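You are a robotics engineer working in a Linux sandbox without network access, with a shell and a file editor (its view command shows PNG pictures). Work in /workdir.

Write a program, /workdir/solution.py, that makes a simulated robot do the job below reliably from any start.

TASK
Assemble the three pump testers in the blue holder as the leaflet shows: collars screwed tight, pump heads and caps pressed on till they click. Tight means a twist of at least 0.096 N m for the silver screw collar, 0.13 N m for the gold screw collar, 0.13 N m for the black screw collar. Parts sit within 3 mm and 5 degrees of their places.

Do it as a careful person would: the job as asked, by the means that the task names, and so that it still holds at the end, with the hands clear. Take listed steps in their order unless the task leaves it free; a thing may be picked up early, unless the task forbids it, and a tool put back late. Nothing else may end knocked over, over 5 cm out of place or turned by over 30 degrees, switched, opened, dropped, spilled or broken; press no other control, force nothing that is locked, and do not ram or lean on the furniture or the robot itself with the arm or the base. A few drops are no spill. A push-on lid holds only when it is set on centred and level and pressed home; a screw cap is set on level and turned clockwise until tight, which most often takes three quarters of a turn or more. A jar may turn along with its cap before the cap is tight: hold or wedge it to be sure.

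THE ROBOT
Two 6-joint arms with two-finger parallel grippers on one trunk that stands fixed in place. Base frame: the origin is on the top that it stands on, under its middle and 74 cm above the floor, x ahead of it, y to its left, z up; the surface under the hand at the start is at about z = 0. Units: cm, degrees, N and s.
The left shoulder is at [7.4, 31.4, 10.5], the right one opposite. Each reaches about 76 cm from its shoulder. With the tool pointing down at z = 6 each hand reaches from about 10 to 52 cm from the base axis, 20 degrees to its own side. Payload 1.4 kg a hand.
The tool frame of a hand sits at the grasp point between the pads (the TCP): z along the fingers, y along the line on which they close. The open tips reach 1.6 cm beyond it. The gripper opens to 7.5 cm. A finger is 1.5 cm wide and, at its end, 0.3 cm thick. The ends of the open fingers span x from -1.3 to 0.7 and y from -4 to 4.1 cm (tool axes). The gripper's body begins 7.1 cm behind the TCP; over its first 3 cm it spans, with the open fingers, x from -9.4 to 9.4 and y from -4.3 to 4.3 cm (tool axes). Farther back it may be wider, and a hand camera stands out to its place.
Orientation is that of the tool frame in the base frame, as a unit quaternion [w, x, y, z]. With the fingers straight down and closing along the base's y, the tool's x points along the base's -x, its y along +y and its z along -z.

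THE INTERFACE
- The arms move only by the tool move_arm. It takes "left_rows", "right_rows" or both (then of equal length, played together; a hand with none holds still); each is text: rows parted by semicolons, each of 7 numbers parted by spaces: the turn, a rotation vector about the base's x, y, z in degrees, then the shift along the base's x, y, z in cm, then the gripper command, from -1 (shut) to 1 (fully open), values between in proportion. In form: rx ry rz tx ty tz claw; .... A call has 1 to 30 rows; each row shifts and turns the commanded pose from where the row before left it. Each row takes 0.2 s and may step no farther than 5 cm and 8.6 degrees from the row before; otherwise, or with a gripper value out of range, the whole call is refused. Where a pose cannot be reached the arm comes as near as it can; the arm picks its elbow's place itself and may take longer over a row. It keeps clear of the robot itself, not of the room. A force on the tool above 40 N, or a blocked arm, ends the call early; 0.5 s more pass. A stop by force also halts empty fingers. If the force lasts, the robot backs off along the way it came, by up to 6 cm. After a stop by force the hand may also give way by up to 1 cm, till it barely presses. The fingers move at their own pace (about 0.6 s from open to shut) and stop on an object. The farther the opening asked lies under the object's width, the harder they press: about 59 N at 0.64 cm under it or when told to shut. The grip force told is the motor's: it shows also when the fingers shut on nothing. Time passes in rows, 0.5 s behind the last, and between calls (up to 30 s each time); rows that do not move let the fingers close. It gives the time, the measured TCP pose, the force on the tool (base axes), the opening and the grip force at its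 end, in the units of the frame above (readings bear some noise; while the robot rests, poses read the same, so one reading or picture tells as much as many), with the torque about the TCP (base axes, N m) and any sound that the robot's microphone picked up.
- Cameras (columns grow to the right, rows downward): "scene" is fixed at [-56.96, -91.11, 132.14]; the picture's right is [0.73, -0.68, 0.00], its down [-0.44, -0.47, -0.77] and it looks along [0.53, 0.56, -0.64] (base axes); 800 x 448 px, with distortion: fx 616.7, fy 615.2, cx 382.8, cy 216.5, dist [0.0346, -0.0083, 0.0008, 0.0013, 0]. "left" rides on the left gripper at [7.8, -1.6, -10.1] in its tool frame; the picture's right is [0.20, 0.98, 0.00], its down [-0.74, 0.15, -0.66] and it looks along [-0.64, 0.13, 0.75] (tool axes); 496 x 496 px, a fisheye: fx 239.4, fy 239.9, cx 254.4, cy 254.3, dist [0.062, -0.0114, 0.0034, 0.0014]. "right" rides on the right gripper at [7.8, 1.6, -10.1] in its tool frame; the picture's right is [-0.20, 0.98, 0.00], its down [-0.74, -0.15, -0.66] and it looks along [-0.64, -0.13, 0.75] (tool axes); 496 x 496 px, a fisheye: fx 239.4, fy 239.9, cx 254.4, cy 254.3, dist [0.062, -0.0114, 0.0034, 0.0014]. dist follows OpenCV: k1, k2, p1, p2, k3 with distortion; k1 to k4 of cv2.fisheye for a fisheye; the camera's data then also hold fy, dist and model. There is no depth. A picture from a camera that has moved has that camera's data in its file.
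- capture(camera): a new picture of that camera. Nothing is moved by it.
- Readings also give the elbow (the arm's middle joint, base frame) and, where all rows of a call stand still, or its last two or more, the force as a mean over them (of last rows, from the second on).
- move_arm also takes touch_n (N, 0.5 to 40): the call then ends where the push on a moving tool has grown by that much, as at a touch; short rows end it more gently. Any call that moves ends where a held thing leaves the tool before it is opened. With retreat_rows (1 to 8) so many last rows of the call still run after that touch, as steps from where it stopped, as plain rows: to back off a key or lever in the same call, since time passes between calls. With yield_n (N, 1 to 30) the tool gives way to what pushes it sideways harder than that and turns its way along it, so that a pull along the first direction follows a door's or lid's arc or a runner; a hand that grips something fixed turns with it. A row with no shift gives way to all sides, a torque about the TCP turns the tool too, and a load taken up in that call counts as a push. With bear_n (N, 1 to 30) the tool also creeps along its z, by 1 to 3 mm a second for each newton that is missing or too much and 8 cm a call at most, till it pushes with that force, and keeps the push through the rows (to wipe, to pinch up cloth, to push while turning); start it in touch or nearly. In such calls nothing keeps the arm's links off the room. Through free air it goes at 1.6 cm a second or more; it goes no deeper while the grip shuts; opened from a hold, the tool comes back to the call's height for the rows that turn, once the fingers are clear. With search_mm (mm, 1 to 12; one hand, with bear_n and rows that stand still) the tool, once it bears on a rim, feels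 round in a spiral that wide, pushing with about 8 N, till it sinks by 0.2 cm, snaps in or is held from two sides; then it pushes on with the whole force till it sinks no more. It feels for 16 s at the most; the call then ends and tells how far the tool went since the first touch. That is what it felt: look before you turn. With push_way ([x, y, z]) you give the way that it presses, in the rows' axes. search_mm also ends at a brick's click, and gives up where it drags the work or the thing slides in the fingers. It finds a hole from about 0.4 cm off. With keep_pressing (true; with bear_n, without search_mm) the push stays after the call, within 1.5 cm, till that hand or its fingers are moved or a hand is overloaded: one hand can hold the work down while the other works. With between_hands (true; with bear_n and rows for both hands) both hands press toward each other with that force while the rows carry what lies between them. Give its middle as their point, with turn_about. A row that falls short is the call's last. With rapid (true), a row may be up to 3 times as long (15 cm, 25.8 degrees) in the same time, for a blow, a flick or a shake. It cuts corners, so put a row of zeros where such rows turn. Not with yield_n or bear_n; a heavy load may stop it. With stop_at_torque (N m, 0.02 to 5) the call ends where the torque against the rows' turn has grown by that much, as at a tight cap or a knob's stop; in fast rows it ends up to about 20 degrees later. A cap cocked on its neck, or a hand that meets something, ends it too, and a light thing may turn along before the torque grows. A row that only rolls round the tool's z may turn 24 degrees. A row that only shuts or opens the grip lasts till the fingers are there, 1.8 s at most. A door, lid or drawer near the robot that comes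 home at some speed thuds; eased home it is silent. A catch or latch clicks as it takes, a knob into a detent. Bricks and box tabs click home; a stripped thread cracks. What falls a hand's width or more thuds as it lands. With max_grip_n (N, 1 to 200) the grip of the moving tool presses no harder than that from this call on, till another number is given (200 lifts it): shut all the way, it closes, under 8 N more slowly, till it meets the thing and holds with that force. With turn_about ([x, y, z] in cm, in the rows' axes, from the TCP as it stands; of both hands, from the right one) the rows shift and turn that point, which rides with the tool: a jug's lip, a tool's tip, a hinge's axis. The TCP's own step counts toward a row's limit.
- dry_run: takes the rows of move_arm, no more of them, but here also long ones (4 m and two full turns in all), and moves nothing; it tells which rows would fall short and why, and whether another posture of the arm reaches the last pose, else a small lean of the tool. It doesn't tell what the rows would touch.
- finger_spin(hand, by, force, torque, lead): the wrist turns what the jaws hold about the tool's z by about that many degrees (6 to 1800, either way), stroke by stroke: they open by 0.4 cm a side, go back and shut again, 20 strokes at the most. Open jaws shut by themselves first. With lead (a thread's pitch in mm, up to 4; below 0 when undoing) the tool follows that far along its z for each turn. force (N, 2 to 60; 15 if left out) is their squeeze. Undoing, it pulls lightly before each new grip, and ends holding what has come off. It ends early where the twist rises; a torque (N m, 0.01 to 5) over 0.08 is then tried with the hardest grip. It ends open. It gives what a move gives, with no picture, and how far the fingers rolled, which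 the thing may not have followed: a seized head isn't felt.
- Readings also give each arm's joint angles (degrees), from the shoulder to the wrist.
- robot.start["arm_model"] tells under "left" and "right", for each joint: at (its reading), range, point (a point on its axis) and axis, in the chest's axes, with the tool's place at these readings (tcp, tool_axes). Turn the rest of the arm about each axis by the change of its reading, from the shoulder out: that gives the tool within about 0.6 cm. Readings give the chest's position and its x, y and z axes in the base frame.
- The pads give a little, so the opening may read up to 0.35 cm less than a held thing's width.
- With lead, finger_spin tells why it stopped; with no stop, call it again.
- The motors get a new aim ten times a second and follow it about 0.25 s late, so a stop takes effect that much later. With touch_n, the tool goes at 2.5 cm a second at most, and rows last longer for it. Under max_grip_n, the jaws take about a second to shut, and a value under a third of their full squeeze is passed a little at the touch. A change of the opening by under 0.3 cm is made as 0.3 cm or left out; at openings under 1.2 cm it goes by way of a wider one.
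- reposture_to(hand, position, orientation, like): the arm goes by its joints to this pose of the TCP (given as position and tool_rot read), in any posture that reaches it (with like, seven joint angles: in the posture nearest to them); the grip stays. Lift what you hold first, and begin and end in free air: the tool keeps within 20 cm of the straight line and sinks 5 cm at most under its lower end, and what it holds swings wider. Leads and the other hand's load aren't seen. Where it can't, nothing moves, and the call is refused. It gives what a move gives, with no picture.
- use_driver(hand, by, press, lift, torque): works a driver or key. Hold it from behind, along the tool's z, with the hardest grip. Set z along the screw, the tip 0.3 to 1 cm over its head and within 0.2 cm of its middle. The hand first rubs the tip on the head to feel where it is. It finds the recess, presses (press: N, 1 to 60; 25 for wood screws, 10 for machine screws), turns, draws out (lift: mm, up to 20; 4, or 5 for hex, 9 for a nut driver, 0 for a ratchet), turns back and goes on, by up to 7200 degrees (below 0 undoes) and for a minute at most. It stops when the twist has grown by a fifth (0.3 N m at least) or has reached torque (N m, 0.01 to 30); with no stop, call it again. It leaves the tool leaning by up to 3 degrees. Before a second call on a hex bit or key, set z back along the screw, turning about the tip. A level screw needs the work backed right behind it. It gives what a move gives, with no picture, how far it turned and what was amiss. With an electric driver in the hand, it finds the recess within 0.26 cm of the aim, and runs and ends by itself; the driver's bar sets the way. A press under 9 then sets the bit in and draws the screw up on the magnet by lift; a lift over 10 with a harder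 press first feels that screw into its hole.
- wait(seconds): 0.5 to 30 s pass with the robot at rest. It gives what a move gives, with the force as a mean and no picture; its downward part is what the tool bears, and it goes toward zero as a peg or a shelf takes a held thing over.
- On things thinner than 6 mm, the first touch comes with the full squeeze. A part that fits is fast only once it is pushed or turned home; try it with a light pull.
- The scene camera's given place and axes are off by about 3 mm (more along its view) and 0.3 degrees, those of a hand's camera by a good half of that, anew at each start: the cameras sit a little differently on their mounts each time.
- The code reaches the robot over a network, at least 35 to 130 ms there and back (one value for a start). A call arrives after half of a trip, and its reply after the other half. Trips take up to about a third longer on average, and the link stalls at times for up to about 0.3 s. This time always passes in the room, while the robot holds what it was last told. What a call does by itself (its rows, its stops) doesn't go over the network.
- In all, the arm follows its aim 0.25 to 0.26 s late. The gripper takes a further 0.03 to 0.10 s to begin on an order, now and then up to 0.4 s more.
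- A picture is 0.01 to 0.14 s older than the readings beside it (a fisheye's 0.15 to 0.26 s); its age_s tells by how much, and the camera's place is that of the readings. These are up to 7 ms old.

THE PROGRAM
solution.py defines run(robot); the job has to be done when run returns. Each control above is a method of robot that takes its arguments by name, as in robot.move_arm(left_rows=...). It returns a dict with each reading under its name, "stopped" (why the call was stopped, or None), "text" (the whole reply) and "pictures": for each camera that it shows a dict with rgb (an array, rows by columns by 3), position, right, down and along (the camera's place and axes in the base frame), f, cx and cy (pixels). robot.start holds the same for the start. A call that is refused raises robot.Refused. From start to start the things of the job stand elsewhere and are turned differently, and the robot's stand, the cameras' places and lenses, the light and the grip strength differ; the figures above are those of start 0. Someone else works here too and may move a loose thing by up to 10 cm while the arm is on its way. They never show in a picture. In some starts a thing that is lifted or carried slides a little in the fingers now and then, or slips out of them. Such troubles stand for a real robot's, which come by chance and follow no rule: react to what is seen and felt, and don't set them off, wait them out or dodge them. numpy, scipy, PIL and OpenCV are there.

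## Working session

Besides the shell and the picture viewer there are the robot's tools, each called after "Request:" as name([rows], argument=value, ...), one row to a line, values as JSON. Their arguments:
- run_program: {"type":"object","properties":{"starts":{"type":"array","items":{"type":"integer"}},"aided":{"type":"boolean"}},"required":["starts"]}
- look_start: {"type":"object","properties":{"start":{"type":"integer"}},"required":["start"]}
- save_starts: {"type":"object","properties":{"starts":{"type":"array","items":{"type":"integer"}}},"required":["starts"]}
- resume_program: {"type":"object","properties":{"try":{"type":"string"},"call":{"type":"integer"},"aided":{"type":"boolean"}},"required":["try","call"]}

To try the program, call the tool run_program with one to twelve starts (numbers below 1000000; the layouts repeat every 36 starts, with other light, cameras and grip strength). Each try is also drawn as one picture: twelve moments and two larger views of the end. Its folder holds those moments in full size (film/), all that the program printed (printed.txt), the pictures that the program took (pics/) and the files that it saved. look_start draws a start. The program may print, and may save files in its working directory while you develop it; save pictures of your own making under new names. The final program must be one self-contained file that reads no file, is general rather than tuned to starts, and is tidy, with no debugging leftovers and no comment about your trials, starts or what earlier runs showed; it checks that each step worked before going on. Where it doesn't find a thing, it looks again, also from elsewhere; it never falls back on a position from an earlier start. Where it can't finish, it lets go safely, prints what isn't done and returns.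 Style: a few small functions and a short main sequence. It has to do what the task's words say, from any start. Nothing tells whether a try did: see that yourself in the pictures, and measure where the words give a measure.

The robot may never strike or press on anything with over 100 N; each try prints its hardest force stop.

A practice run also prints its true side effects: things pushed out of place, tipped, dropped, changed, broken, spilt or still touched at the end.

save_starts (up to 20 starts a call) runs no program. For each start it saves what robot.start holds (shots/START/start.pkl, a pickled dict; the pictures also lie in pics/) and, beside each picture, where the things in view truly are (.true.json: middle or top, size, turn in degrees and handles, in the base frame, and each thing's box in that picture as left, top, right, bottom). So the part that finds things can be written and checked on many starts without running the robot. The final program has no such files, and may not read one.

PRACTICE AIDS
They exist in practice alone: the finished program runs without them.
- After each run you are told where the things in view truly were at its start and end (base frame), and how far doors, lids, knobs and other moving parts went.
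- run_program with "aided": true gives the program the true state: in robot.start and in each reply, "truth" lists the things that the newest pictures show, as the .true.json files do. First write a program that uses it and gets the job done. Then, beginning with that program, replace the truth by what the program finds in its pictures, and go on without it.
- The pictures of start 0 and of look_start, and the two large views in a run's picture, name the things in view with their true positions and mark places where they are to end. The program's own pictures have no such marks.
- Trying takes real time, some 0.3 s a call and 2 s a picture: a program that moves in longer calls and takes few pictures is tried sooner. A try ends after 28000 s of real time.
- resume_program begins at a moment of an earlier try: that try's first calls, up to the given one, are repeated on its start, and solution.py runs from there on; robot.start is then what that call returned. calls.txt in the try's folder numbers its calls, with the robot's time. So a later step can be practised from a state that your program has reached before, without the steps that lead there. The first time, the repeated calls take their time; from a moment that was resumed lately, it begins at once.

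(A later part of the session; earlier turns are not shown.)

```bash
cd /workdir && cat src/a_base.py src/b_arm.py
```

```text
"""Assemble the three pump testers in the blue holder, step by step as the leaflet shows.

Both arms first calibrate themselves by looking at the holder. The loose parts are found with
the hand cameras, looked at again just before each grasp, and checked after each step.
Units: cm, radians, N. Joint angles follow the right arm's sign convention for both arms.
"""
import re
from dataclasses import dataclass, field
from itertools import combinations, islice, product

import cv2
import numpy as np
from scipy.ndimage import maximum_filter
from scipy.optimize import linear_sum_assignment
from scipy.sparse.csgraph import dijkstra
from scipy.spatial.transform import Rotation

DEG = np.pi / 180
UP = np.array([0.0, 0.0, 1.0])
RANDOM = np.random.default_rng(0)


class Trouble(Exception):
    """A step did not work out."""


class Hopeless(Exception):
    """There is no use in trying again."""


# ---------------------------------------------------------------- geometry

def turn(axis, angle):
    """Rotation matrices about the coordinate axis 0, 1 or 2."""
    angle = np.asarray(angle, float)
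    i, j = (axis + 1) % 3, (axis + 2) % 3
    R = np.zeros(angle.shape + (3, 3))
    R[..., axis, axis] = 1
    R[..., i, i] = R[..., j, j] = np.cos(angle)
    R[..., j, i], R[..., i, j] = np.sin(angle), -np.sin(angle)
    return R


def exp(vector):
    return Rotation.from_rotvec(vector).as_matrix()


def log(R):
    return Rotation.from_matrix(R).as_rotvec()


def norm(v):
    return np.linalg.norm(v, axis=-1)


def unit(v):
    return v / np.maximum(norm(v), 1e-12)[..., None]


def vec(*values):
    return np.array(values, float)


def sideways(shift):
    """A shift as a motion (shift, turn)."""
    return np.r_[shift, 0, 0, 0]


def grid(*axes):
    return np.array(list(product(*axes)), float)


def solve(residual, x, sigma, centre=None, robust=None, rounds=4):
    """Gauss-Newton with a Gaussian prior and Cauchy weights; gives x and its information."""
    centre = x if centre is None else centre
    for _ in range(rounds):
        r = residual(x)
        J = np.array([(residual(x + step) - r) * 1e3 for step in np.diag(sigma) * 1e-3]).T
        weight = 1 / (1 + (r / robust) ** 2) if robust else np.ones(len(r))
        H = (J.T * weight) @ J + np.eye(len(x))
        x = x - sigma * np.linalg.solve(H, J.T @ (weight * r) + (x - centre) / sigma)
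    return x, H / np.outer(sigma, sigma)


# ---------------------------------------------------------------- kinematics

SIDE = {"left": 1, "right": -1}
DOWN = np.diag([-1.0, 1.0, -1.0])
LOWEST = vec(-140, -80, 12, -85, 22, -118) * DEG
HIGHEST = vec(140, 110, 168, 88, 158, 118) * DEG
UPPER_ARM, FOREARM, WRIST, TOOL = 26.4, vec(24.5, 0, 6), 7.4, vec(4.4, 0, 16.626)


def links(shoulder, q):
    """Origins and axes of the six links; the last are those of the tool."""
    q1, q2, q3, q4, q5, q6 = np.moveaxis(q, -1, 0)
    R1 = turn(2, q1)
    R2, R3, R4 = (R1 @ turn(1, a) for a in (q2, q2 + q3 - np.pi / 2, q2 + q3 + q4 - np.pi))
    R5 = R4 @ turn(0, np.pi / 2 - q5)
    R6 = R5 @ DOWN @ turn(2, q6)
    steps = [np.broadcast_to(shoulder, R1.shape[:-1]), R1 @ vec(2, 0, 0),
             R2 @ UP * UPPER_ARM, R3 @ FOREARM, -R4 @ UP * WRIST, R6 @ TOOL]
    return np.cumsum(steps, axis=0), [R1, R2, R3, R4, R5, R6]


def forward(shoulder, q):
    P, R = links(shoulder, q)
    return P[5], R[5]


def inverse(shoulder, p, R):
    """Joint angles for tool poses; NaN where the arm is too short."""
    w = p - R @ TOOL - shoulder
    q1 = np.arctan2(w[..., 1], w[..., 0])
    local = turn(2, -q1) @ R
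    pitch = np.arctan2(-local[..., 0, 2], -local[..., 2, 2])
    q5 = np.arccos(np.clip(local[..., 1, 2], -1, 1))
    rest = DOWN @ turn(0, q5 - np.pi / 2) @ turn(1, -pitch) @ local
    out = np.hypot(w[..., 0], w[..., 1]) - 2 + WRIST * np.sin(pitch)
    up = w[..., 2] + WRIST * np.cos(pitch)
    a, b = UPPER_ARM, norm(FOREARM)
    with np.errstate(invalid="ignore"):
        bend = np.arccos((out ** 2 + up ** 2 - a * a - b * b) / (2 * a * b))
    q2 = np.arctan2(out, up) - np.arctan2(b * np.sin(bend), a + b * np.cos(bend))
    q3 = bend + np.arctan2(FOREARM[2], FOREARM[0])
    q6 = np.arctan2(rest[..., 1, 0], rest[..., 0, 0])
    return np.stack([q1, q2, q3, pitch + np.pi - q2 - q3, q5, q6], -1)


def jacobian(q, point=np.zeros(3)):
    """How a point of the tool shifts, and how the tool turns, with each joint."""
    P, R = links(np.zeros(3), q)
    axes = np.array([R[0][..., 2], *[R[1][..., 1]] * 3, -R[3][..., 0], R[5][..., 2]])
    shifts = np.cross(axes, P[5] + R[5] @ point - P[[0, 1, 2, 3, 4, 4]])
    return np.moveaxis(np.concatenate([shifts, axes], -1), 0, -1)


def gravity(q):
    """Rough torques of the arm's weight on its four middle joints (N m)."""
    P, R = links(np.zeros(3), q)
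    masses = [(1.5, (P[1] + P[2]) / 2), (1.0, (P[2] + P[3]) / 2), (0.8, P[4] + R[3] @ vec(3, 0, 1)),
              (0.55, P[4] + R[5] @ vec(0.5, 0, 7))]
    axes = [R[0][..., 1]] * 3 + [-R[3][..., 0]]
    moments = [sum(0.098 * m * (at - P[j + 1]) for m, at in masses[j:]) for j in range(4)]
    return np.stack([(np.cross(UP, moment) * axis).sum(-1) for moment, axis in zip(moments, axes)], -1)


def attitude(yaw, tilt, roll=0.0):
    """Tool axes tilted from straight down toward `yaw`; the fingers close level but for the roll."""
    return turn(2, yaw) @ turn(0, roll) @ turn(1, -np.asarray(tilt)) @ DOWN


# ---------------------------------------------------------------- collision model

FINGER = np.array([(x, y, z, r) for z, y, r, xs in (
    (1.35, 0.15, 0.27, (-0.35, 0.4)), (0.5, 0.25, 0.45, (-0.9, 0.3)), (-0.6, 0.3, 0.5, (-1.7, -0.7, 0.3)),
    (-2, 0.6, 0.8, (-2.5, -1.3, 0)), (-3.7, 0.9, 1.15, (-3.6, -1.9, -0.2)),
    (-5.7, 1.2, 1.6, (-5.4, -3, -0.5)), (-6.9, 1.2, 1.4, (-8,))) for x in xs])
PALM = np.array([(x, y, -8.4, 2.2) for x in (-7.4, -4.4, -1.2) for y in (-2.6, 0, 2.6)]
                + [(-4.4, 0, z, 3.2) for z in (-12, -15.5)])
BOOM = np.array([(1.5, -0.7, -12.6, 1.2), (5, -1.2, -12.5, 1.2), (8.4, -1.6, -10.8, 1.7), (10.3, -1.6, -12.3, 2.1)])
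COLUMN = 4.4  # radius of an arm's foot
LIMBS = {1: [(0, 0, z, 4.6) for z in (9, 15, 21, 26.4)], 2: [(x, 0, 6, 4.2) for x in (4, 10, 16, 21)],
         3: [(0, 0, 0, 4.5), (3.5, 0, -2.5, 3.5), (4.5, 0, -7.4, 3.5), (7.3, 0, -7.4, 3.6)]}


def hand_balls(side, opening):
    finger = FINGER + vec(0, opening / 2, 0, 0)
    return np.vstack([BOOM * vec(1, side, 1, 1), finger, finger * vec(1, -1, 1, 1), PALM])


def arm_balls(shoulder, q, hand):
    """Centres (n, balls, 3) and radii of the balls that cover the limbs and then the hand."""
    P, R = links(shoulder, q)
    sets = [(k, np.array(balls)) for k, balls in LIMBS.items()] + [(5, hand)]
    centres = [P[k][:, None] + balls[:, :3] @ R[k].transpose(0, 2, 1) for k, balls in sets]
    return np.concatenate(centres, 1), np.concatenate([balls[:, 3] for _, balls in sets])


@dataclass
class Solid:
    """A box whose upright edges are rounded by `radius`; with no width it is a cylinder."""
    centre: np.ndarray
    half: np.ndarray
    radius: float = 0.0
    R: np.ndarray = field(default_factory=lambda: np.eye(3))

    def distance(self, points):
        d = np.abs((points - self.centre) @ self.R) - self.half
        flat = np.hypot(np.maximum(d[..., 0], 0), np.maximum(d[..., 1], 0)) - self.radius
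        return np.hypot(np.maximum(flat, 0), np.maximum(d[..., 2], 0))

    def moved(self, p, R):
        return Solid(p + R @ self.centre, self.half, self.radius, R @ self.R)


def box(low, high):
    return Solid(np.add(low, high) / 2, np.subtract(high, low) / 2)


def post(x, y, radius, top, foot=0.0):
    return Solid(vec(x, y, (foot + top) / 2), vec(0, 0, (top - foot) / 2), radius)


def clearance(shoulder, q, hand, solids):
    """How far the arm stays from the solids, the table and itself, at each posture."""
    centres, radii = arm_balls(shoulder, q, hand)
    limbs = sum(map(len, LIMBS.values()))
    free = ((centres[..., 2] - radii) * np.where(radii < 0.5, 5, 1.4)).min(1)
    column = post(*shoulder[:2], COLUMN, 14)
    free = np.minimum(free, (column.distance(centres[:, limbs:]) - radii[limbs:]).min(1))
    between = norm(centres[:, limbs + 2:, None][:, ::2] - centres[:, None, :8])
    free = np.minimum(free, 1 + 2 * (between - radii[limbs + 2::2, None] - radii[:8]).min((1, 2)))
    low, high = centres.min((0, 1)) - 8, centres.max((0, 1)) + 8
    for solid in solids:
        if norm(solid.centre - np.clip(solid.centre, low, high)) < norm(solid.half) + solid.radius:
            free = np.minimum(free, (solid.distance(centres) - radii).min(1))
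    return free


# The controller keeps a hand clear of both arms. Roughly, it sees the hand as these balls, and
# the arms as rows of (link, solid, skin); the last row counts for the other arm only.
GUARDED_FINGER = np.array([(-0.4, -1.7, 0.45, 1.7), (0.55, -0.45, 1.2, 0.85), (-2.5, 0.65, 0.05, 0.25),
                           (-3.6, 0.6, -1.15, 0.35), (-4.75, 0.05, -2.8, 0.95)])
GUARDED_PALM = np.array([(-7.75, 2.55, -6.55, 2.55), (-4.2, 2.1, -6.35, 2.75), (0.05, 3.35, -5.65, 1.45),
                         (-0.25, 1.85, -3.05, 1.9), (-0.7, 3.15, -7.85, 1.7), (-4.6, 0.3, -14.1, 3.3)])
GUARDED_BOOM = np.array([(8.8, -2.2, -9.55, 1.4), (11.05, -2.25, -13.85, 1.4), (8, -0.35, -10.7, 0.55)])
KEEP_OUT = ((0, Solid(vec(-0.1, 0, -8.15), vec(0.45, 7.35, 3.1), 3.4), 0), (1, Solid(vec(0.9, 0, -0.5), vec(0, 0, 0.2)), 5.25),
            (1, Solid(vec(2.6, 0, -0.1), vec(1.15, 0, 0.75), 1.5), 1.05), (2, Solid(vec(0.35, 0, 13.3), vec(0.5, 1.4, 13)), 1.9),
            (2, Solid(vec(0.2, 0, 26.2), vec(0, 2.1, 0)), 3.6), (3, Solid(vec(11.8, 0, 6), vec(12, 1, 0)), 3.1))
PARKED = vec(55, -42, 120, 55, 90, 0) * DEG


def parked(side):
    return PARKED * vec(side, 1, 1, 1, 1, 1)


def allowed_room(side, motors, opening):
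    """About how far a hand stays from where the controller stops it, at its own arm or at the other, parked one."""
    half = np.vstack([GUARDED_FINGER + vec(0, opening / 2, 0, 0), GUARDED_PALM])
    hand = np.vstack([half, half * vec(1, -1, 1, 1), GUARDED_BOOM * vec(1, side, 1, 1)])
    p, R = forward(np.zeros(3), motors)
    centres, room = p[:, None] + hand[:, :3] @ R.transpose(0, 2, 1), []
    for points, posture, rows in (centres, motors, KEEP_OUT[:-1]), (centres + vec(0, 60 * side, 0), parked(-side)[None], KEEP_OUT):
        P, R = links(np.zeros(3), posture)
        local = [points] + [(points - P[k][:, None]) @ R[k] for k in range(3)]
        room += [(solid.distance(local[link]) - hand[:, 3]).min(1) - skin for link, solid, skin in rows]
    return np.min(room, 0)


STAND = [post(0, 0, 5.3, 11), Solid(vec(-7.5, 0, 33), vec(0, 0, 25), 4, turn(1, -0.32)),
         box((2.4, 20, 0), (9.6, 40, 0.5)), box((2.4, -40, 0), (9.6, -20, 0.5))]


# ---------------------------------------------------------------- cameras

class View:
    """A hand camera's picture with its fisheye lens and the pose (R, t) from which it was taken."""

    def __init__(self, picture):
        self.rgb = np.asarray(picture["rgb"], np.float32)
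        self.R = np.array([picture[key] for key in ("right", "down", "along")]).T
        self.t = np.array(picture["position"], float)
        self.focal, self.middle = vec(picture["f"], picture["fy"]), vec(picture["cx"], picture["cy"])
        self.bend, self.field, self.wood = [*picture["dist"][3::-1], 1], None, None

    def lens(self, X):
        """Pixels of points in the camera's own frame."""
        r = np.hypot(X[..., 0], X[..., 1]) + 1e-9
        angle = np.arctan2(r, X[..., 2])
        return X[..., :2] * (angle * np.polyval(self.bend, angle * angle) / r)[..., None] * self.focal + self.middle

    def project(self, points):
        return self.lens((points - self.t) @ self.R)

    def rays(self, pixels):
        """Directions of pixels in the camera's own frame."""
        flat = (pixels - self.middle) / self.focal
        angle = bent = norm(flat)
        for _ in range(10):
            angle = bent / np.polyval(self.bend, angle * angle)
        return np.concatenate([unit(flat) * np.sin(angle)[..., None], np.cos(angle)[..., None]], -1)


def sample(image, pixels):
    """Values of an image at pixels of any shape; zero outside."""
    flat = pixels.reshape(-1, 2).astype(np.float32)
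    padded = np.resize(flat, (len(flat) // 1024 + 1, 1024, 2))
    values = cv2.remap(image, padded, None, cv2.INTER_LINEAR)
    return values.reshape(-1, *image.shape[2:])[:len(flat)].reshape(*pixels.shape[:-1], *image.shape[2:])


def blueness(rgb):
    return (rgb[..., 2] - rgb[..., 0]) / (rgb[..., 2] + rgb[..., 0] + 12)


def outline(corners, counts, inward=1):
    """Edge marks round a flat polygon: rows of (point, direction along, direction to the inside)."""
    corners = np.array(corners, float)
    normal = unit(np.cross(corners[1] - corners[0], corners[2] - corners[1]))
    marks = []
    for a, b, n in zip(corners, np.roll(corners, -1, 0), counts):
        along = unit(b - a)
        marks += [(a + (b - a) * (i + 1) / (n + 1), along, inward * np.cross(normal, along)) for i in range(n)]
    return np.array(marks)


def rectangle(x0, x1, y0, y1, z):
    return [(x0, y0, z), (x1, y0, z), (x1, y1, z), (x0, y1, z)]


def edge_normals(view, marks):
    """Pixels of edge marks (in the camera's frame) and the image normals that point inside."""
    at = view.lens(marks[:, 0])
    along, inside = (view.lens(marks[:, 0] + 0.01 * marks[:, i]) - at for i in (1, 2))
    normal = unit(along[:, ::-1] * vec(-1, 1))
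    return at, normal * np.where((normal * inside).sum(1) < 0, -1, 1)[:, None]


def profiles(image, at, normal, reach):
    """Image values along the normals, in quarter pixels from -reach - 2 to reach + 2."""
    steps = np.arange(-reach - 2, reach + 2.01, 0.25)
    line = at[:, None] + steps[:, None] * normal[:, None]
    return np.mean([sample(image, line + k * (normal[:, ::-1] * vec(-1, 1))[:, None]) for k in (-0.8, 0, 0.8)], 0)


def steepest(strength, reach):
    """Place (pixels along the normal) and height of the peak of each row of edge strengths."""
    k = np.clip(strength.argmax(1), 1, strength.shape[1] - 2)
    a, b, c = (strength[np.arange(len(k)), k + i] for i in (-1, 0, 1))
    offset = (k + np.clip(0.5 * (a - c) / (a - 2 * b + c - 1e-6), -1, 1)) / 4 - reach
    return offset, np.where(np.abs(offset) < reach - 0.3, b, 0)


# ---------------------------------------------------------------- one arm

# A calibration holds the joints' zero and scale errors, their sag per N m, the turn and the
# shift of the camera on its mount, and the shift of the shoulder.
CALIBRATION_MEAN = np.r_[np.zeros(12), vec(0.05, 0.2, 0.2, 0.6) * DEG, np.zeros(9)]
CALIBRATION_SIGMA = np.r_[[2.5 * DEG] * 6, 0.002, 0.008, [0.004] * 3, 0.002, vec(0.05, 0.15, 0.3, 0.4) * DEG,
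                          [0.2 * DEG] * 3, [0.16] * 3, 0.8, 0.4, 0.5]
FULL_OPENING = 7.5
GRIP = vec(0, 0, 0.9)  # the point between the fingertips that holds a part
STIFFNESS = vec(80, 80, 80, 10, 10, 10)  # N m per radian
< truncated lines 345-370 >
... reply):
        """Takes a reply's readings; the tool's pose refines the coarsely rounded joint angles."""
        self.reply, self.width = reply, reply[self.name + "_width"]
        self.clicked |= bool(re.search("snap|click", str(reply.get("heard"))))
        self.force = np.array(reply[self.name + "_contact_force"])
        self.moment = np.array(reply[self.name + "_moment"])
        q = np.delete(reply[self.name + "_joint angles"], 2) * DEG
        if self.side > 0:
            q = q * vec(-1, 1, 1, 1, -1, -1) + vec(0, 0, 0, 0, np.pi, 0)
        J = jacobian(q)[:3]
        miss = reply[self.name + "_position"] - forward(self.nominal, q)[0]
        self.motors = q + J.T @ np.linalg.solve(J @ J.T + 400 * np.eye(3), miss)

    @property
    def shoulder(self):
        return self.nominal + self.calibration[22:]

    @staticmethod
    def error(q, calibration):
        sag = gravity(q) * calibration[12:16]
        return calibration[:6] + (q - (LOWEST + HIGHEST) / 2) * calibration[6:12] + sag @ np.eye(6)[1:5]

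    @property
    def is_parked(self):
        return np.abs(self.joints() - parked(self.side)).max() < 8 * DEG

    def joints(self):
        return self.motors + self.error(self.motors, self.calibration)

    def pose(self):
        return forward(self.shoulder, self.joints())

    def to_motors(self, q):
        return q - self.error(q - self.error(q, self.calibration), self.calibration)

    def camera_mount(self, calibration=None):
        calibration = self.calibration if calibration is None else calibration
        return self.mount[0] + calibration[19:22], self.mount[1] @ exp(calibration[16:19])

    def camera(self, motors, calibration):
        p, R = forward(self.nominal + calibration[22:], motors + self.error(motors, calibration))
        t, M = self.camera_mount(calibration)
        return R @ M, p + R @ t

    def look(self):
        self.read(self.robot.wait(seconds=0.5))
        view = View(self.robot.capture(camera=self.name)["pictures"][self.name])
        view.arm, view.motors, view.width, view.edges = self, self.motors, self.width, []
        view.R, view.t = self.camera(self.motors, self.calibration)
        return view

    def hold(self, part):
        """Notes how a part sits in the fingers now; `held` is a copy of it in the tool's frame."""
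        p, R = self.pose()
        self.part, self.held, self.held_width = part, part.placed(-p @ R, R.T), self.width

    def bringing(self, goal, height=0.0):
        """The tool's pose that brings the held part to a height above a goal."""
        R = goal.R @ self.held.R.T
        return goal.p - R @ self.held.p + height * UP, R

    @property
    def tip(self):
        return self.held.p if self.part else GRIP

    @property
    def span(self):
        return max(self.opening, self.width)

    def clearance(self, q, solids):
        """How far postures keep the arm, with what it holds, from the solids and from the controller's limits."""
        hand = np.vstack([hand_balls(self.side, self.span)] + ([self.held.balls()] if self.part else []))
        return np.minimum(clearance(self.shoulder, q, hand, solids), 1.3 * allowed_room(self.side, self.to_motors(q), self.span))

    def slack(self, q):
        """How far postures stay from the joints' ends and from the stretched elbow (radians)."""
        motors = self.to_motors(q)
        slack = np.minimum(motors - LOWEST, HIGHEST - motors).min(-1)
        return np.nan_to_num(np.minimum(slack, motors[..., 2] - 32 * DEG), nan=-1) - 1.5 * DEG

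    def strength(self, q, opening):
        """How hard postures can press down before their aims lie where the controller does not follow them."""
        motors, bearing, able, strength = self.to_motors(q), self.bearing(q, 1), True, np.zeros(len(q))
        for force in PRESSES:
            aims = motors + self.bias + force * bearing
            able &= norm(forward(self.nominal, aims)[0] - forward(self.nominal, motors)[0]) < 10.8
            able &= (np.minimum(aims - LOWEST, HIGHEST - aims).min(-1) > -2 * DEG) & (allowed_room(self.side, aims, opening) > 0)
            strength[able] = force
        return strength

    def send(self, aims, **options):
        """Plays motor aims as rows; tells whether the arm was stopped."""
        stopped = any(self.call(aims[i:i + 30], options) for i in range(0, len(aims), 30))
        if part := self.part:
            part.go(self.held.placed(*self.pose()))
            if self.width < self.held_width - 0.4:
                self.part = None
                raise part.lost("slipped out of the fingers", fell=True)
        return stopped

    def rows(self, aims, opening):
        """The steps from the present aim through more aims, and the argument that tells them to the robot."""
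        p, R = forward(self.nominal, np.vstack([self.aim, aims]))
        steps = np.c_[log(R[1:] @ R[:-1].transpose(0, 2, 1)) / DEG, np.diff(p, axis=0)]
        claw = np.clip(2 * opening / FULL_OPENING - 1, -1, 1)
        return steps, {self.name + "_rows": ";".join(" ".join(f"{v:.4f}" for v in (*step, claw)) for step in steps)}

    def barred(self, aims, opening):
        """The numbers of the aims at which a dry run has the arm meet the robot itself."""
        tight = np.argsort(allowed_room(self.side, aims, opening))[:16]
        tried = np.unique(np.r_[tight, np.linspace(0, len(aims) - 1, 14).astype(int)]) if len(aims) > 30 else np.arange(len(aims))
        try:
            text = self.robot.dry_run(**self.rows(aims[tried], opening)[1])["text"]
        except self.robot.Refused:
            return []
        short = re.search(r"short: row ([\d, ]+)[^(]*\([^)]*would meet", text)
        return [tried[int(k) - 1] for k in re.findall(r"\d+", short[1])] if short else []

    def call(self, aims, options):
        """Makes one call of rows, and keeps track of where it leaves the motors' aim."""
        path, (steps, rows) = np.vstack([self.aim, aims]), self.rows(aims, self.opening)
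        try:
            self.read(self.robot.move_arm(**rows, **options))
        except self.robot.Refused as refusal:
            raise Trouble(f"a move was refused: {refusal}") from refusal
        self.aim = self.motors + self.bias if self.reply["stopped"] else path[-1]
        if short := re.search(r"out of reach.*row (\d+):.*by ([\d.]+) cm and ([\d.]+) deg", self.reply["text"]):
            k, shift, angle = int(short[1]), float(short[2]), float(short[3])
            lack = (shift + 0.2 * angle) / (norm(steps[k - 1, 3:]) + 0.2 * norm(steps[k - 1, :3]) + 1e-9)
            self.aim = path[k] + min(lack, 1) * (path[k - 1] - path[k])
        stopped = bool(short or self.reply["stopped"])
        self.adrift |= stopped or allowed_room(self.side, path, self.span).min() < 0.4
        return stopped

    def play(self, aims, pace=3.5, rest=1):
        """Runs through motor aims in rows no longer than `pace` cm, then rests."""
        path = np.vstack([self.aim, aims])
        p, R = forward(self.shoulder, path)
        turns = norm(log(R[1:] @ R[:-1].transpose(0, 2, 1))) / DEG
        effort = np.maximum(norm(np.diff(p, axis=0)) / pace, turns / min(7.5, 3 * pace))
        along = np.r_[0, np.cumsum(effort + 1e-9)]
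        marks = np.linspace(0, along[-1], int(np.ceil(along[-1])) + 1)[1:]
        rows = np.array([np.interp(marks, along, joint) for joint in path.T]).T
        return self.send(np.vstack([rows] + [path[-1]] * rest))

    def swing(self, q):
        """Goes to motor angles by a straight line in the joints."""
        return self.play(np.linspace(self.aim, q, 40)[1:])

    def bearing(self, q, force):
        """How far the aims have to lie off for the tip to press down."""
        return -force / 100 * jacobian(q, self.tip)[..., 2, :] / STIFFNESS

    def aims_to(self, p, R, pace, force):
        """Motor aims along a straight line to a true pose, where the tip presses down with a force."""
        q = self.to_motors(inverse(self.shoulder, p, R))
        if np.isfinite(q).all():
            (p0, p1), (R0, R1) = forward(self.nominal, np.array([self.aim, q + self.bias + self.bearing(q, force)]))
            rows = int(max(norm(p1 - p0) / pace, norm(log(R1 @ R0.T)) / (2 * DEG))) + 1
            s = np.linspace(0, 1, rows + 1)[1:, None]
            q = inverse(self.nominal, p0 + s * (p1 - p0), exp(s * log(R1 @ R0.T)) @ R0)
        if np.isnan(q).any():
            raise Trouble("a straight move leaves the arm's reach")
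        return np.clip(q, LOWEST, HIGHEST)

    def tremble(self, aims, fade):
        """Plays aims with a tremor on them, which frees the joints from their friction."""
        J, tremors = jacobian(aims[-1], self.tip), SIGNS * friction(aims[-1])
        tremor = tremors[np.argmin(norm(tremors @ J.T * vec(1, 1, 1, 6, 6, 6)))]
        tremor *= min(1, 1.3 * DEG / norm(J[3:] @ tremor))
        swing = np.r_[[2.0] * len(aims), fade]
        swing[1::2] *= -1
        for share in (1, 0.5, 0.2):
            path = np.clip(np.vstack([aims] + [aims[-1]] * len(fade)) + share * swing[:, None] * tremor, LOWEST, HIGHEST)
            if allowed_room(self.side, path, self.span).min() > 1.2 or not self.barred(path, self.opening):
                break
        return self.send(path)

    def line(self, p, R, pace=0.9, force=0.0, fade=FADE):
        return self.tremble(self.aims_to(p, R, pace, force), fade)

    def push(self, p, R, force):
        return self.send(self.aims_to(p, R, 0.9, force))

    def orbit(self, axis, p, R, start, end, force=0.0):
        """Takes the tool, from a pose turned by `start`, round an upright axis through a point."""
        T = turn(2, np.linspace(start, end, int(abs(end - start) / (3 * DEG)) + 3))
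        q = self.to_motors(inverse(self.shoulder, axis + T @ (p - axis), T @ R))
        lead = np.tanh(np.gradient(q, axis=0) / abs(end - start) * len(q) * 60) * friction(q[-1])
        aims = q + self.bias + lead + self.bearing(q, force)
        return self.play(np.clip(aims, LOWEST, HIGHEST), 2.5, 0)

    def regain(self):
        """Stops and the controller's limits leave the motors' aim unknown; at rest in free air, the joints show it."""
        if self.adrift:
            self.tremble(self.aim[None], FADE)
            self.aim, self.bias, self.doubt, self.adrift = self.motors, np.zeros(6), 1.0, False

    def lift(self, height):
        """Goes straight up, as far as the arm reaches."""
        p, R = self.pose()
        places = p + np.linspace(0, height, 9)[:, None] * UP
        places = places[self.slack(inverse(self.shoulder, places, R)) > -DEG]
        if len(places):
            self.line(places[-1], R, fade=[0])
        self.regain()

    def miss(self, p, R):
        """The shift of the tip and the turn that are lacking to a pose of the tool."""
        p0, R0 = self.pose()
        return np.r_[p + R @ self.tip - p0 - R0 @ self.tip, log(R @ R0.T)]

    def settle(self, p, R, within=0.07, tries=4):
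        """In free air, brings the tip onto its place, and learns by how much the joints rest off their aims."""
        for _ in range(tries):
            if self.line(p, R):
                break
            miss = self.miss(p, R)
            bias = self.bias + self.doubt * np.clip(np.linalg.solve(jacobian(self.joints(), self.tip), miss), -DEG, DEG)
            self.bias, self.doubt = np.clip(bias, -DEG, DEG), 0.5
            self.aim = self.aim + self.bias - bias  # more than that means that the aim is not where it was thought
            if norm(miss * vec(1, 1, 0.4, 4, 4, 4)) < within:
                break
        self.adrift |= norm(self.miss(p, R)[:3]) > 0.5

    def grip(self, opening, force=None):
        """Sets the opening; shutting is done with a limit on the force."""
        self.opening, self.part = opening, None if opening else self.part
        self.send([self.aim] * (4 if force else 2), **({"max_grip_n": force} if force else {}))

    def waypoints(self, ends):
        """Postures above two postures and, at random, above the way between them."""
        share = np.r_[[0, 1] * 3, RANDOM.uniform(0, 1, 400)][:, None]
        p, R = forward(self.shoulder, ends[0] + share * (ends[1] - ends[0]))
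        p[:6, 2] += (3, 3, 6, 6, 10, 10)
        p[6:] += np.c_[RANDOM.normal(0, 7, (400, 2)), RANDOM.uniform(0, 1, 400) * np.maximum(32 - p[6:, 2], 3)]
        R[6:] = turn(2, RANDOM.normal(0, 0.4, 400)) @ R[6:]
        q = inverse(self.shoulder, p, R)
        q = q[np.isfinite(q).all(1)]
        return np.clip(q, LOWEST + 8 * DEG, HIGHEST - 8 * DEG)

    def route(self, goal, solids, margin):
        """Motor aims along a free way to a posture, from a lazily checked road map; or None."""
        ends = np.array([self.joints(), goal])
        at_ends = self.clearance(ends, solids)

        def free(q):
            need = [np.maximum(room - 0.3 + 0.25 * norm((q - end) * LEVERS), min(room - 0.05, 0)) for end, room in zip(ends, at_ends)]
            return (upright(q) > lowest) & (self.clearance(q, solids) >= np.minimum(np.minimum(*need), margin))

        def upright(q):
            full = self.part and self.part.kind == "bottle"
            return forward(self.shoulder, q)[1][:, 2] @ self.held.R[:, 2] if full else np.ones(len(q))

        def leg(i, j):
            if (i, j) not in legs:
                steps = np.linspace(nodes[i], nodes[j], int(length[i, j] / 1.2) + 3)[1:]
                legs[i, j] = np.clip(self.to_motors(steps) + self.bias, LOWEST, HIGHEST) if free(steps[:-1]).all() else None
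            return legs[i, j]

        lowest = upright(ends).min() - 0.1
        nodes = self.waypoints(ends)
        nodes = np.vstack([ends, nodes[free(nodes)][:80]])
        length, legs, dry_runs = norm((nodes[:, None] - nodes) * LEVERS), {}, 0
        for _ in range(300):
            before = dijkstra(length + 4 * (length > 0), indices=1, return_predecessors=True)[1]
            if before[0] < 0 or dry_runs > 12:
                break
            way = [(0, before[0])]
            while (i := way[-1][1]) != 1:
                way.append((i, before[i]))
            if not (blocked := next((pair for pair in way if leg(*pair) is None), None)):
                aims, dry_runs = np.vstack([legs[pair] for pair in way]), dry_runs + 1
                if not (barred := self.barred(aims, self.opening)):
                    return aims
                blocked = [pair for pair in way for _ in legs[pair]][barred[0]]
            length[blocked] = length[blocked[::-1]] = 0
        return None

    def travel(self, p, R, solids):
        self.regain()
        for margin in (2.2, 1.3, 0.7):
            aims = self.route(inverse(self.shoulder, p, R), solids, margin)
            if aims is not None:
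                self.doubt = 1.0
                if self.play(aims, 3.5 if margin > 2 else 2) and (self.reply["stopped"] or norm(self.miss(p, R)[:3]) > 1.5):
                    raise Trouble(f"the {self.name} arm was stopped on its way")
                return
        raise Trouble(f"no free way for the {self.name} arm")
```

```bash
cd /workdir && sed -n 1,40p src/b_arm.py && cat src/c_cell.py
```

```text
# ---------------------------------------------------------------- one arm

# A calibration holds the joints' zero and scale errors, their sag per N m, the turn and the
# shift of the camera on its mount, and the shift of the shoulder.
CALIBRATION_MEAN = np.r_[np.zeros(12), vec(0.05, 0.2, 0.2, 0.6) * DEG, np.zeros(9)]
CALIBRATION_SIGMA = np.r_[[2.5 * DEG] * 6, 0.002, 0.008, [0.004] * 3, 0.002, vec(0.05, 0.15, 0.3, 0.4) * DEG,
                          [0.2 * DEG] * 3, [0.16] * 3, 0.8, 0.4, 0.5]
FULL_OPENING = 7.5
GRIP = vec(0, 0, 0.9)  # the point between the fingertips that holds a part
STIFFNESS = vec(80, 80, 80, 10, 10, 10)  # N m per radian
LEVERS = vec(36, 34, 30, 20, 20, 13)  # about how many cm the hand moves per radian
SIGNS = grid([1], *[(1, -1)] * 5)
PRESSES = range(6, 43, 3)
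FADE = (2.4, 2.05, 1.7, 1.4, 1.15, 0.9, 0.7, 0)  # how a tremor dies away, in units of the friction


def friction(q):
    """How far friction can keep each joint from its aim."""
    return (vec(0.28, 0.3, 0.3, 0.65, 0.54, 0.43) + 0.065 * np.r_[0, np.abs(gravity(q)[:2]), 0, 0, 0]) * DEG


class Arm:
    """Moves one arm through true tool poses, which its calibration links to the motors' angles."""

    def __init__(self, robot, name):
        self.robot, self.name, self.side = robot, name, SIDE[name]
        self.nominal, self.calibration = vec(6, 30 * self.side, 10.5), CALIBRATION_MEAN.copy()
        self.opening, self.part, self.held, self.held_width = FULL_OPENING, None, None, 0.0
        self.bias, self.doubt, self.clicked, self.adrift = np.zeros(6), 1.0, False, False
        self.read(robot.start)
        self.aim = self.motors.copy()
        p, R = forward(self.nominal, self.motors)
        lens = View(robot.start["pictures"][name])
        self.mount = R.T @ (lens.t - p), R.T @ lens.R

    def read(self, reply):
        """Takes a reply's readings; the tool's pose refines the coarsely rounded joint angles."""
        self.reply, self.width = reply, reply[self.name + "_width"]


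# ---------------------------------------------------------------- the work station

@dataclass(frozen=True)
class Tester:
    """Sizes of the parts of one tester, and where its pocket and its pump are."""
    bottle: str
    colour: str
    pump: str
    pocket_y: float
    rack_y: float
    width: float
    height: float
    pump_length: float
    neck: float
    collar: float
    head: float
    twist: float


TESTERS = (Tester("serum", "silver", "short", 8.5, 25, 3.0, 8.2, 9.9, 1.8, 2.45, 1.5, 0.096),
           Tester("foundation", "gold", "medium", 0.0, 37, 3.5, 9.2, 10.9, 2.1, 2.75, 1.65, 0.13),
           Tester("cleanser", "black", "long", -8.5, 31, 4.2, 10.6, 12.3, 2.4, 3.05, 1.8, 0.13))

# The holder's frame lies on the table under its middle pocket; the pump rack is bolted beside it.
HOLDER_TOP, POCKET_FLOOR, RACK_X, RACK_TOP = 3.2, 0.6, 6.4, 10.7
HOLDER_FACE = (-4.83, 3.61, -13.02, 13.02)
HOLDER_MARKS = np.vstack([outline(rectangle(*HOLDER_FACE, HOLDER_TOP), (14, 40, 14, 40))] + [
    outline(rectangle(-s, s, t.pocket_y - s, t.pocket_y + s, HOLDER_TOP), [7] * 4, -1)
    for t in TESTERS for s in [t.width / 2 + 0.04]])
HOLDER_CORNERS = grid(HOLDER_FACE[:2], HOLDER_FACE[2:], (POCKET_FLOOR, HOLDER_TOP))
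LEAN = turn(1, 30 * DEG)
LEAFLET = [Solid(vec(7.6, 0, 13.2), vec(0.3, 21, 15.3), 0, LEAN), box((0, -21, 0), (19.3, 21, 0.4)),
           box((9, -13, 0), (17, 13, 14))]
STATION = [box((-4.87, -13, 0), (3.66, 13, HOLDER_TOP)), box((-4.87, -15.3, 0), (3.66, 15.3, 0.3)),
           box((-3.6, -14.9, 0), (2.4, 14.9, 0.8)), box((4.3, 21.4, 9.5), (8.5, 40.6, RACK_TOP)),
           box((4.4, 21.9, 0), (8.4, 22.8, 10)), box((4.4, 39.2, 0), (8.4, 40.1, 10)),
           box((4.1, 19.7, 0), (8.6, 42.3, 0.3)), box((5.6, 20, 0), (7.2, 42, 0.8)),
           Solid(vec(21.1, 23, 13.2), vec(0.3, 21, 15.3), 0, LEAN.T), box((9.3, 2, 0), (28.6, 44, 0.25))]
STATION += [Solid(vec(16.2, y, 10), vec(1.8, 0.3, 10.6), 0, turn(1, 0.26)) for y in (10.4, 35.6)]
IRONING_BOARD = [box((-10, 60.5, 0), (28, 120, 14.5)), box((-4, 76, 0), (30, 88, 29))]
LEEWAY = 0.25  # by how much a hold may come closer to things than their rough shapes allow
TABLE_PATCHES = (21, 0, 99), (2, 0, 15), (2, 70, 25), (2, -70, 25)  # near edge, middle and half width


class Cell:
    """What the robot knows: its arms, what stands fixed on the table, and the parts."""

    def __init__(self, robot):
        self.robot = robot
        self.arms = [Arm(robot, name) for name in SIDE]
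        self.holder, self.leaflet, self.stand = None, None, np.zeros(3)  # poses (x, y, yaw) on the table
        self.parts, self.views = [], []
        self.tried = []  # rows (part's name, arm, tool's place, tool's axes) of the holds used so far
        self.leeway = LEEWAY
        self.unknown_height = 11  # how high things whose place is not known may stand on the table

    def frame(self, holder=None):
        x, y, yaw = self.holder if holder is None else holder
        return vec(x, y, 0), turn(2, yaw)

    def furniture(self, arm=None):
        """What stands fixed, but for the arm's own column; a leaflet not found yet counts wherever it may be."""
        solids = [solid.moved(*self.frame(self.stand)) for solid in STAND]
        solids += [solid.moved(*self.frame()) for solid in STATION + IRONING_BOARD]
        solids += [post(*other.shoulder[:2], COLUMN, 0.5 if other is arm else 14) for other in self.arms]
        leaflets = [self.leaflet] if self.leaflet is not None else [vec(34.5, self.holder[1] - y, 0) for y in (20, 29)]
        return solids + [solid.moved(*self.frame(leaflet)) for leaflet in leaflets for solid in LEAFLET]

    def solids(self, arm, without=()):
        """All that an arm has to keep clear of; the other arm counts as parked."""
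        other = self.arms[arm is self.arms[0]]
        centres, radii = arm_balls(other.shoulder, parked(other.side)[None], vec(-1, 0, -6, 11)[None])
        balls = [post(*c[:2], r, c[2] + r, c[2] - r) for c, r in zip(centres[0, ::2], radii[::2])]
        unknown = [box((x, y - w, 0), (70, y + w, self.unknown_height)) for x, y, w in TABLE_PATCHES if self.unknown_height]
        return self.furniture(arm) + unknown + self.part_solids([arm.part, *without]) + balls

    def part_solids(self, without=()):
        return [solid for part in self.parts if part.p is not None and part not in without for solid in part.solids()]

    def go(self, arm, p, R):
        """Parks the other arm and takes this one to a pose."""
        self.park(self.arms[arm is self.arms[0]])
        arm.travel(p, R, self.solids(arm))

    def park(self, arm):
        if not arm.is_parked:
            arm.travel(*forward(arm.shoulder, parked(arm.side)), self.solids(arm))


def top_view(view, image, xs, ys, z):
    """An image as seen from above on the level plane z; rows go with x and columns with y."""
    return sample(image, view.project(np.stack(np.broadcast_arrays(xs[:, None], ys, z), -1)))


def find_holder(cell):
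    """Leans the arms back, which lifts them off the table, and looks round for the holder's blue top."""
    xs, ys = np.arange(10, 50, 0.25), np.arange(-55, 55, 0.25)
    blue = np.zeros((len(xs), len(ys)), np.float32)
    for arm in cell.arms:
        arm.swing(arm.aim - vec(0, 28, 0, 0, 0, 0) * DEG)
    for bearing in (-40, -10, 20):
        for arm in cell.arms:
            arm.swing(vec(bearing * arm.side, -42, 120, 55, 90, 0) * DEG)
            view = arm.look()
            blue = np.maximum(blue, top_view(view, np.float32(blueness(view.rgb) > 0.08), xs, ys, 2.6))
        cover = cv2.blur(blue, (104, 36))
        i, j = np.unravel_index(cv2.GaussianBlur(cover, (0, 0), 3).argmax(), cover.shape)
        if cover[i, j] > 0.6:
            cell.holder = vec(xs[i] + 0.6, ys[j], 0)
            break
    for arm in cell.arms:
        arm.swing(parked(arm.side))
    if cell.holder is None:
        raise Hopeless("the blue holder is not to be seen")


def in_camera(marks, R, t):
    return (marks - np.array([t, np.zeros(3), np.zeros(3)])) @ R


def nudged(view, x):
    return view.R @ exp(x[:3]), view.t + x[3:]


def fit_blue_patch(cell, view, sigma):
    """Nudges a view's pose till the holder's outline covers the blue patch in the picture."""
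    p, R = cell.frame()
    _, labels, stats, middles = cv2.connectedComponentsWithStats(np.uint8(cv2.blur(blueness(view.rgb), (3, 3)) > 0.1))
    if len(stats) < 2:
        return np.zeros(6)
    best = 1 + np.argmax(stats[1:, 4] / (1 + (norm(middles[1:] - view.project(p + 3 * UP)) / 50) ** 2))
    border = max(cv2.findContours(np.uint8(labels == best), cv2.RETR_EXTERNAL, cv2.CHAIN_APPROX_NONE)[0], key=len)
    rays = view.rays(border[::4, 0])

    def outside(x):
        Rc, t = nudged(view, x)
        corners = unit((HOLDER_CORNERS @ R.T + p - t) @ Rc)
        hull = corners[cv2.convexHull(np.float32(corners[:, :2] / corners[:, 2:]), returnPoints=False)[:, 0]]
        sides = unit(np.cross(hull, np.roll(hull, 1, 0)))
        return 120 * (rays @ (sides.T * np.sign(sides @ corners.mean(0)))).min(1)

    x = np.zeros(6)
    for robust in (20, 5, 1):
        x = solve(outside, x, sigma, np.zeros(6), robust, 5)[0]
    return x


def fit_holder(cell, view, sigma, x=np.zeros(6), reaches=(4, 2.5, 2.5)):
    """Nudges a view's pose onto the edges of the holder's top; gives the nudge and the edge points that fit."""
    p, R = cell.frame()
    marks = HOLDER_MARKS @ R.T + np.array([p, np.zeros(3), np.zeros(3)])
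    marks = marks[visible(view, marks[:, 0], cell.part_solids())]
    if len(marks) < 30:
        return x, []
    for reach in reaches:
        at, normal = edge_normals(view, in_camera(marks, *nudged(view, x)))
        colours = profiles(view.rgb, at, normal, reach)
        top = np.median(colours[:, -8:], 1)
        change = norm(colours - top[:, None])
        offset, strength = steepest((change[:, :-6] - change[:, 6:])[:, 5:-5], reach)
        good = (strength > 4) & (blueness(top) > 0.08)
        edges = np.c_[(marks[:, 0] - p) @ R, at + offset[:, None] * normal, normal][good]
        x = solve(lambda x: edge_misses(view, *nudged(view, x), edges, (p, R)) / 0.4,
                  x, sigma, np.zeros(6), reach / 2.5, 3)[0]
    return x, edges[np.abs(edge_misses(view, *nudged(view, x), edges, (p, R))) < 0.6]


def edge_misses(view, Rc, t, edges, frame):
    """Pixels by which points of a thing miss their edges; rows of `edges` are (point, pixel, normal)."""
    seen = view.lens((edges[:, :3] @ frame[1].T + frame[0] - t) @ Rc)
    return ((seen - edges[:, 3:5]) * edges[:, 5:]).sum(1)


def behind(solids, eye, points):
    """Which points are hidden from an eye by solids."""
    line = points[None] if eye is None else eye + np.linspace(0.1, 0.97, 40)[:, None, None] * (points - eye)
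    hidden = np.zeros(len(points), bool)
    for solid in solids:
        hidden |= (solid.distance(line) < 0.15).any(0)
    return hidden


def past_hand(arm, width, X):
    """Which points (in the frame of the arm's camera) are in the picture and not behind the hand."""
    t, M = arm.camera_mount()
    balls = hand_balls(arm.side, width)[len(BOOM):]
    centres = (balls[:, :3] - t) @ M
    apart = np.arccos(np.clip(unit(X) @ unit(centres).T, -1, 1)) - np.arcsin(balls[:, 3] / norm(centres))
    framed = (unit(X)[..., 2] > 0.45) & (np.abs(unit(X)[..., :2]).max(-1) < 0.815)
    return framed & ((apart > 0.015) | (norm(X)[..., None] < norm(centres) - balls[:, 3])).all(-1)


def visible(view, points, hiding):
    return past_hand(view.arm, view.width, (points - view.t) @ view.R) & ~behind(hiding, view.t, points)


def matching_rays(views):
    """Rows (i, j, ray in view i, ray in view j) for the features that pairs of views share."""
    features, rows = [], [np.zeros((0, 8))]
    for view in views:
        grey = cv2.cvtColor(np.uint8(view.rgb), cv2.COLOR_RGB2GRAY)
        points, looks = cv2.SIFT_create(600, contrastThreshold=0.02).detectAndCompute(grey, None)
        rays = view.rays(np.array([point.pt for point in points]) - 0.25)
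        clear = past_hand(view.arm, view.width, 60 * rays)
        features.append((rays[clear], unit(looks[clear])))
    for i, j in combinations(range(len(views)), 2):
        unlike = 1 - features[i][1] @ features[j][1].T
        best, second = np.partition(unlike, 1, 1)[:, :2].T
        a, b = features[i][0], features[j][0][unlike.argmin(1)]
        u, v = a @ views[i].R.T, b @ views[j].R.T
        good = (best < 0.56 * second) & (np.abs(skew(u, v, views[i].t - views[j].t)) < 1.5 * DEG) & ((u * v).sum(1) > 0.7)
        if good.sum() >= 4:
            rows.append(np.c_[np.tile([i, j], (len(a), 1)), a, b][good][:40])
    return np.vstack(rows)


def skew(u, v, baseline):
    """The angle by which rays from two eyes miss each other."""
    a, b = np.cross(unit(baseline), u), np.cross(unit(baseline), v)
    return (a * v).sum(1) / np.sqrt((a * a + b * b).sum(1) + 1e-9)


def calibrate(cell, matches=np.zeros((0, 8))):
    """Fits both arms' calibrations and the holder's pose to its edges and to matching features."""
    motors = np.array([view.motors for view in cell.views])
    i, j = matches[:, :2].T.astype(int)

    def cameras(x):
        Rc, t = np.zeros((len(motors), 3, 3)), np.zeros((len(motors), 3))
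        for arm, calibration in zip(cell.arms, x[3:].reshape(2, -1)):
            own = np.array([view.arm is arm for view in cell.views])
            Rc[own], t[own] = arm.camera(motors[own], calibration)
        return Rc, t

    def misses(x):
        Rc, t = cameras(x)
        u, v = (np.einsum("nij,nj->ni", Rc[k], ray) for k, ray in ((i, matches[:, 2:5]), (j, matches[:, 5:])))
        return np.concatenate([skew(u, v, t[i] - t[j]) / (0.3 * DEG)] + [
            edge_misses(view, Rc[k], t[k], view.edges[::3], cell.frame(x[:3])) / 1.2
            for k, view in enumerate(cell.views) if len(view.edges)])

    x = np.r_[cell.holder, cell.arms[0].calibration, cell.arms[1].calibration]
    sigma = np.r_[2, 2, 0.3 * DEG, CALIBRATION_SIGMA, CALIBRATION_SIGMA]
    for robust in (30, 4, 1):
        x = solve(misses, x, sigma, np.r_[x[:2], 0, CALIBRATION_MEAN, CALIBRATION_MEAN], robust, 2)[0]
    cell.holder = x[:3]
    for arm, calibration in zip(cell.arms, x[3:].reshape(2, -1)):
        arm.calibration = calibration
    for view, Rc, t in zip(cell.views, *cameras(x)):
        view.R, view.t = Rc, t


def sight_holder(cell, view):
    """Finds the holder's edges in a picture taken from a pose that may be well off."""
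    sigma = np.repeat([3 * DEG, 1.2], 3)
    fits = [fit_holder(cell, view, sigma, x, (8, 5, 3, 2.5, 2.5))[1] for x in (np.zeros(6), fit_blue_patch(cell, view, sigma))]
    edges = max(fits, key=len)
    view.edges = edges if len(edges) >= 120 else []
    return len(view.edges) > 0


def viewpoints(cell, arm, margin, useful):
    """Free tool poses at random for which `useful` holds, with the poses of the camera there."""
    r, bearing, z, yaw, tilt = RANDOM.uniform((14, -1.75, 13, -1.7, -0.1), (60, 1.75, 36, 1.7, 1.2), (40000, 5)).T
    p = np.c_[r * np.cos(bearing), r * np.sin(bearing), z] + arm.shoulder * vec(1, 1, 0)
    R = attitude(bearing + yaw, tilt)
    t, M = arm.camera_mount()
    poses = p, R, R @ M, p + R @ t
    kept = np.flatnonzero(arm.slack(inverse(arm.shoulder, p, R)) > 3 * DEG)
    kept = kept[useful(poses[2][kept], poses[3][kept])][:1200]
    kept = kept[arm.clearance(inverse(arm.shoulder, p[kept], R[kept]), cell.solids(arm)) > margin] if len(kept) else kept
    return [values[kept] for values in poses]


def calibrate_arm(cell, arm, wanted=6):
    """Looks at the holder from postures as unlike each other as can be."""
    centre, axes = cell.frame()
    corners = HOLDER_CORNERS[1::2] @ axes.T + centre

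    def shows_holder(Rc, t):
        rays = unit((corners - t[:, None]) @ Rc)
        return ((rays[..., 2] > 0.58) & (rays[..., 1] < -0.13)).all(1) & (t[:, 2] > 0.5 * norm(t - centre))

    p, R, _, t = viewpoints(cell, arm, 3.4, shows_holder)
    distance = norm(t - centre)
    q = inverse(arm.shoulder, p, R) * vec(1, 1, 1, 1, 1, 0.6)
    novelty, seen = np.full(len(q), 1.5), 0
    for _ in range(2 * wanted if len(q) else 0):
        i = np.argmax(novelty - 0.03 * distance)
        novelty = np.minimum(novelty, norm(q - q[i]))
        cell.go(arm, p[i], R[i])
        cell.views.append(arm.look())
        if sight_holder(cell, cell.views[-1]):
            seen += 1
            calibrate(cell)
        if seen == wanted:
            break
    if seen < 3:
        raise Trouble(f"the {arm.name} camera cannot make out the holder")


def table_points(cell, arm):
    """Points all over the arm's half of the table."""
    points = grid(np.arange(2, 52, 3.0), cell.holder[1] + np.arange(-57, 56, 3.0), [1.0])
    return points[points[:, 1] * arm.side > -4]


def sight(arm, Rc, t, points):
    """How well points show (0 to 1) from poses of an arm's camera, if only its hand is in the way."""
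    X = (points - t[:, None]) @ Rc
    rays = unit(X)
    clear = (rays[..., 1] < -0.12) & (rays[..., 2] > 0.52) & (np.abs(rays[..., :2]).max(-1) < 0.8)
    return clear * np.clip((t[:, None, 2] / norm(X) - 0.35) * 3, 0, 1) * np.clip((62 - norm(X)) / 25, 0, 1)


def survey(cell, arm, points, views):
    """Adds to the views till they show the points well from two sides, as far as the arm can."""
    fixed = cell.furniture() + cell.part_solids()
    points = points[~behind(fixed, None, points)]
    p, R, Rc, t = viewpoints(cell, arm, 2.6, lambda Rc, t: sight(arm, Rc, t, points[::9]).sum(1) > 0.5)
    quality = sight(arm, Rc, t, points)
    for _ in range(8 if len(p) else 0):
        need = np.full(len(points), 2.2)
        for view in views:
            need -= sight(view.arm, view.R[None], view.t[None], points)[0] * ~behind(fixed, view.t, points)
        apart = np.min([norm(t - view.t) for view in views], 0, initial=10) / 10
        gain = np.minimum(quality, np.maximum(need, 0)) @ np.maximum(need, 0) * apart
        i = np.argmax(gain)
        if gain[i] < 0.015 * len(points):
            break
        quality[i] = 0
        cell.go(arm, p[i], R[i])
        views.append(arm.look())
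```

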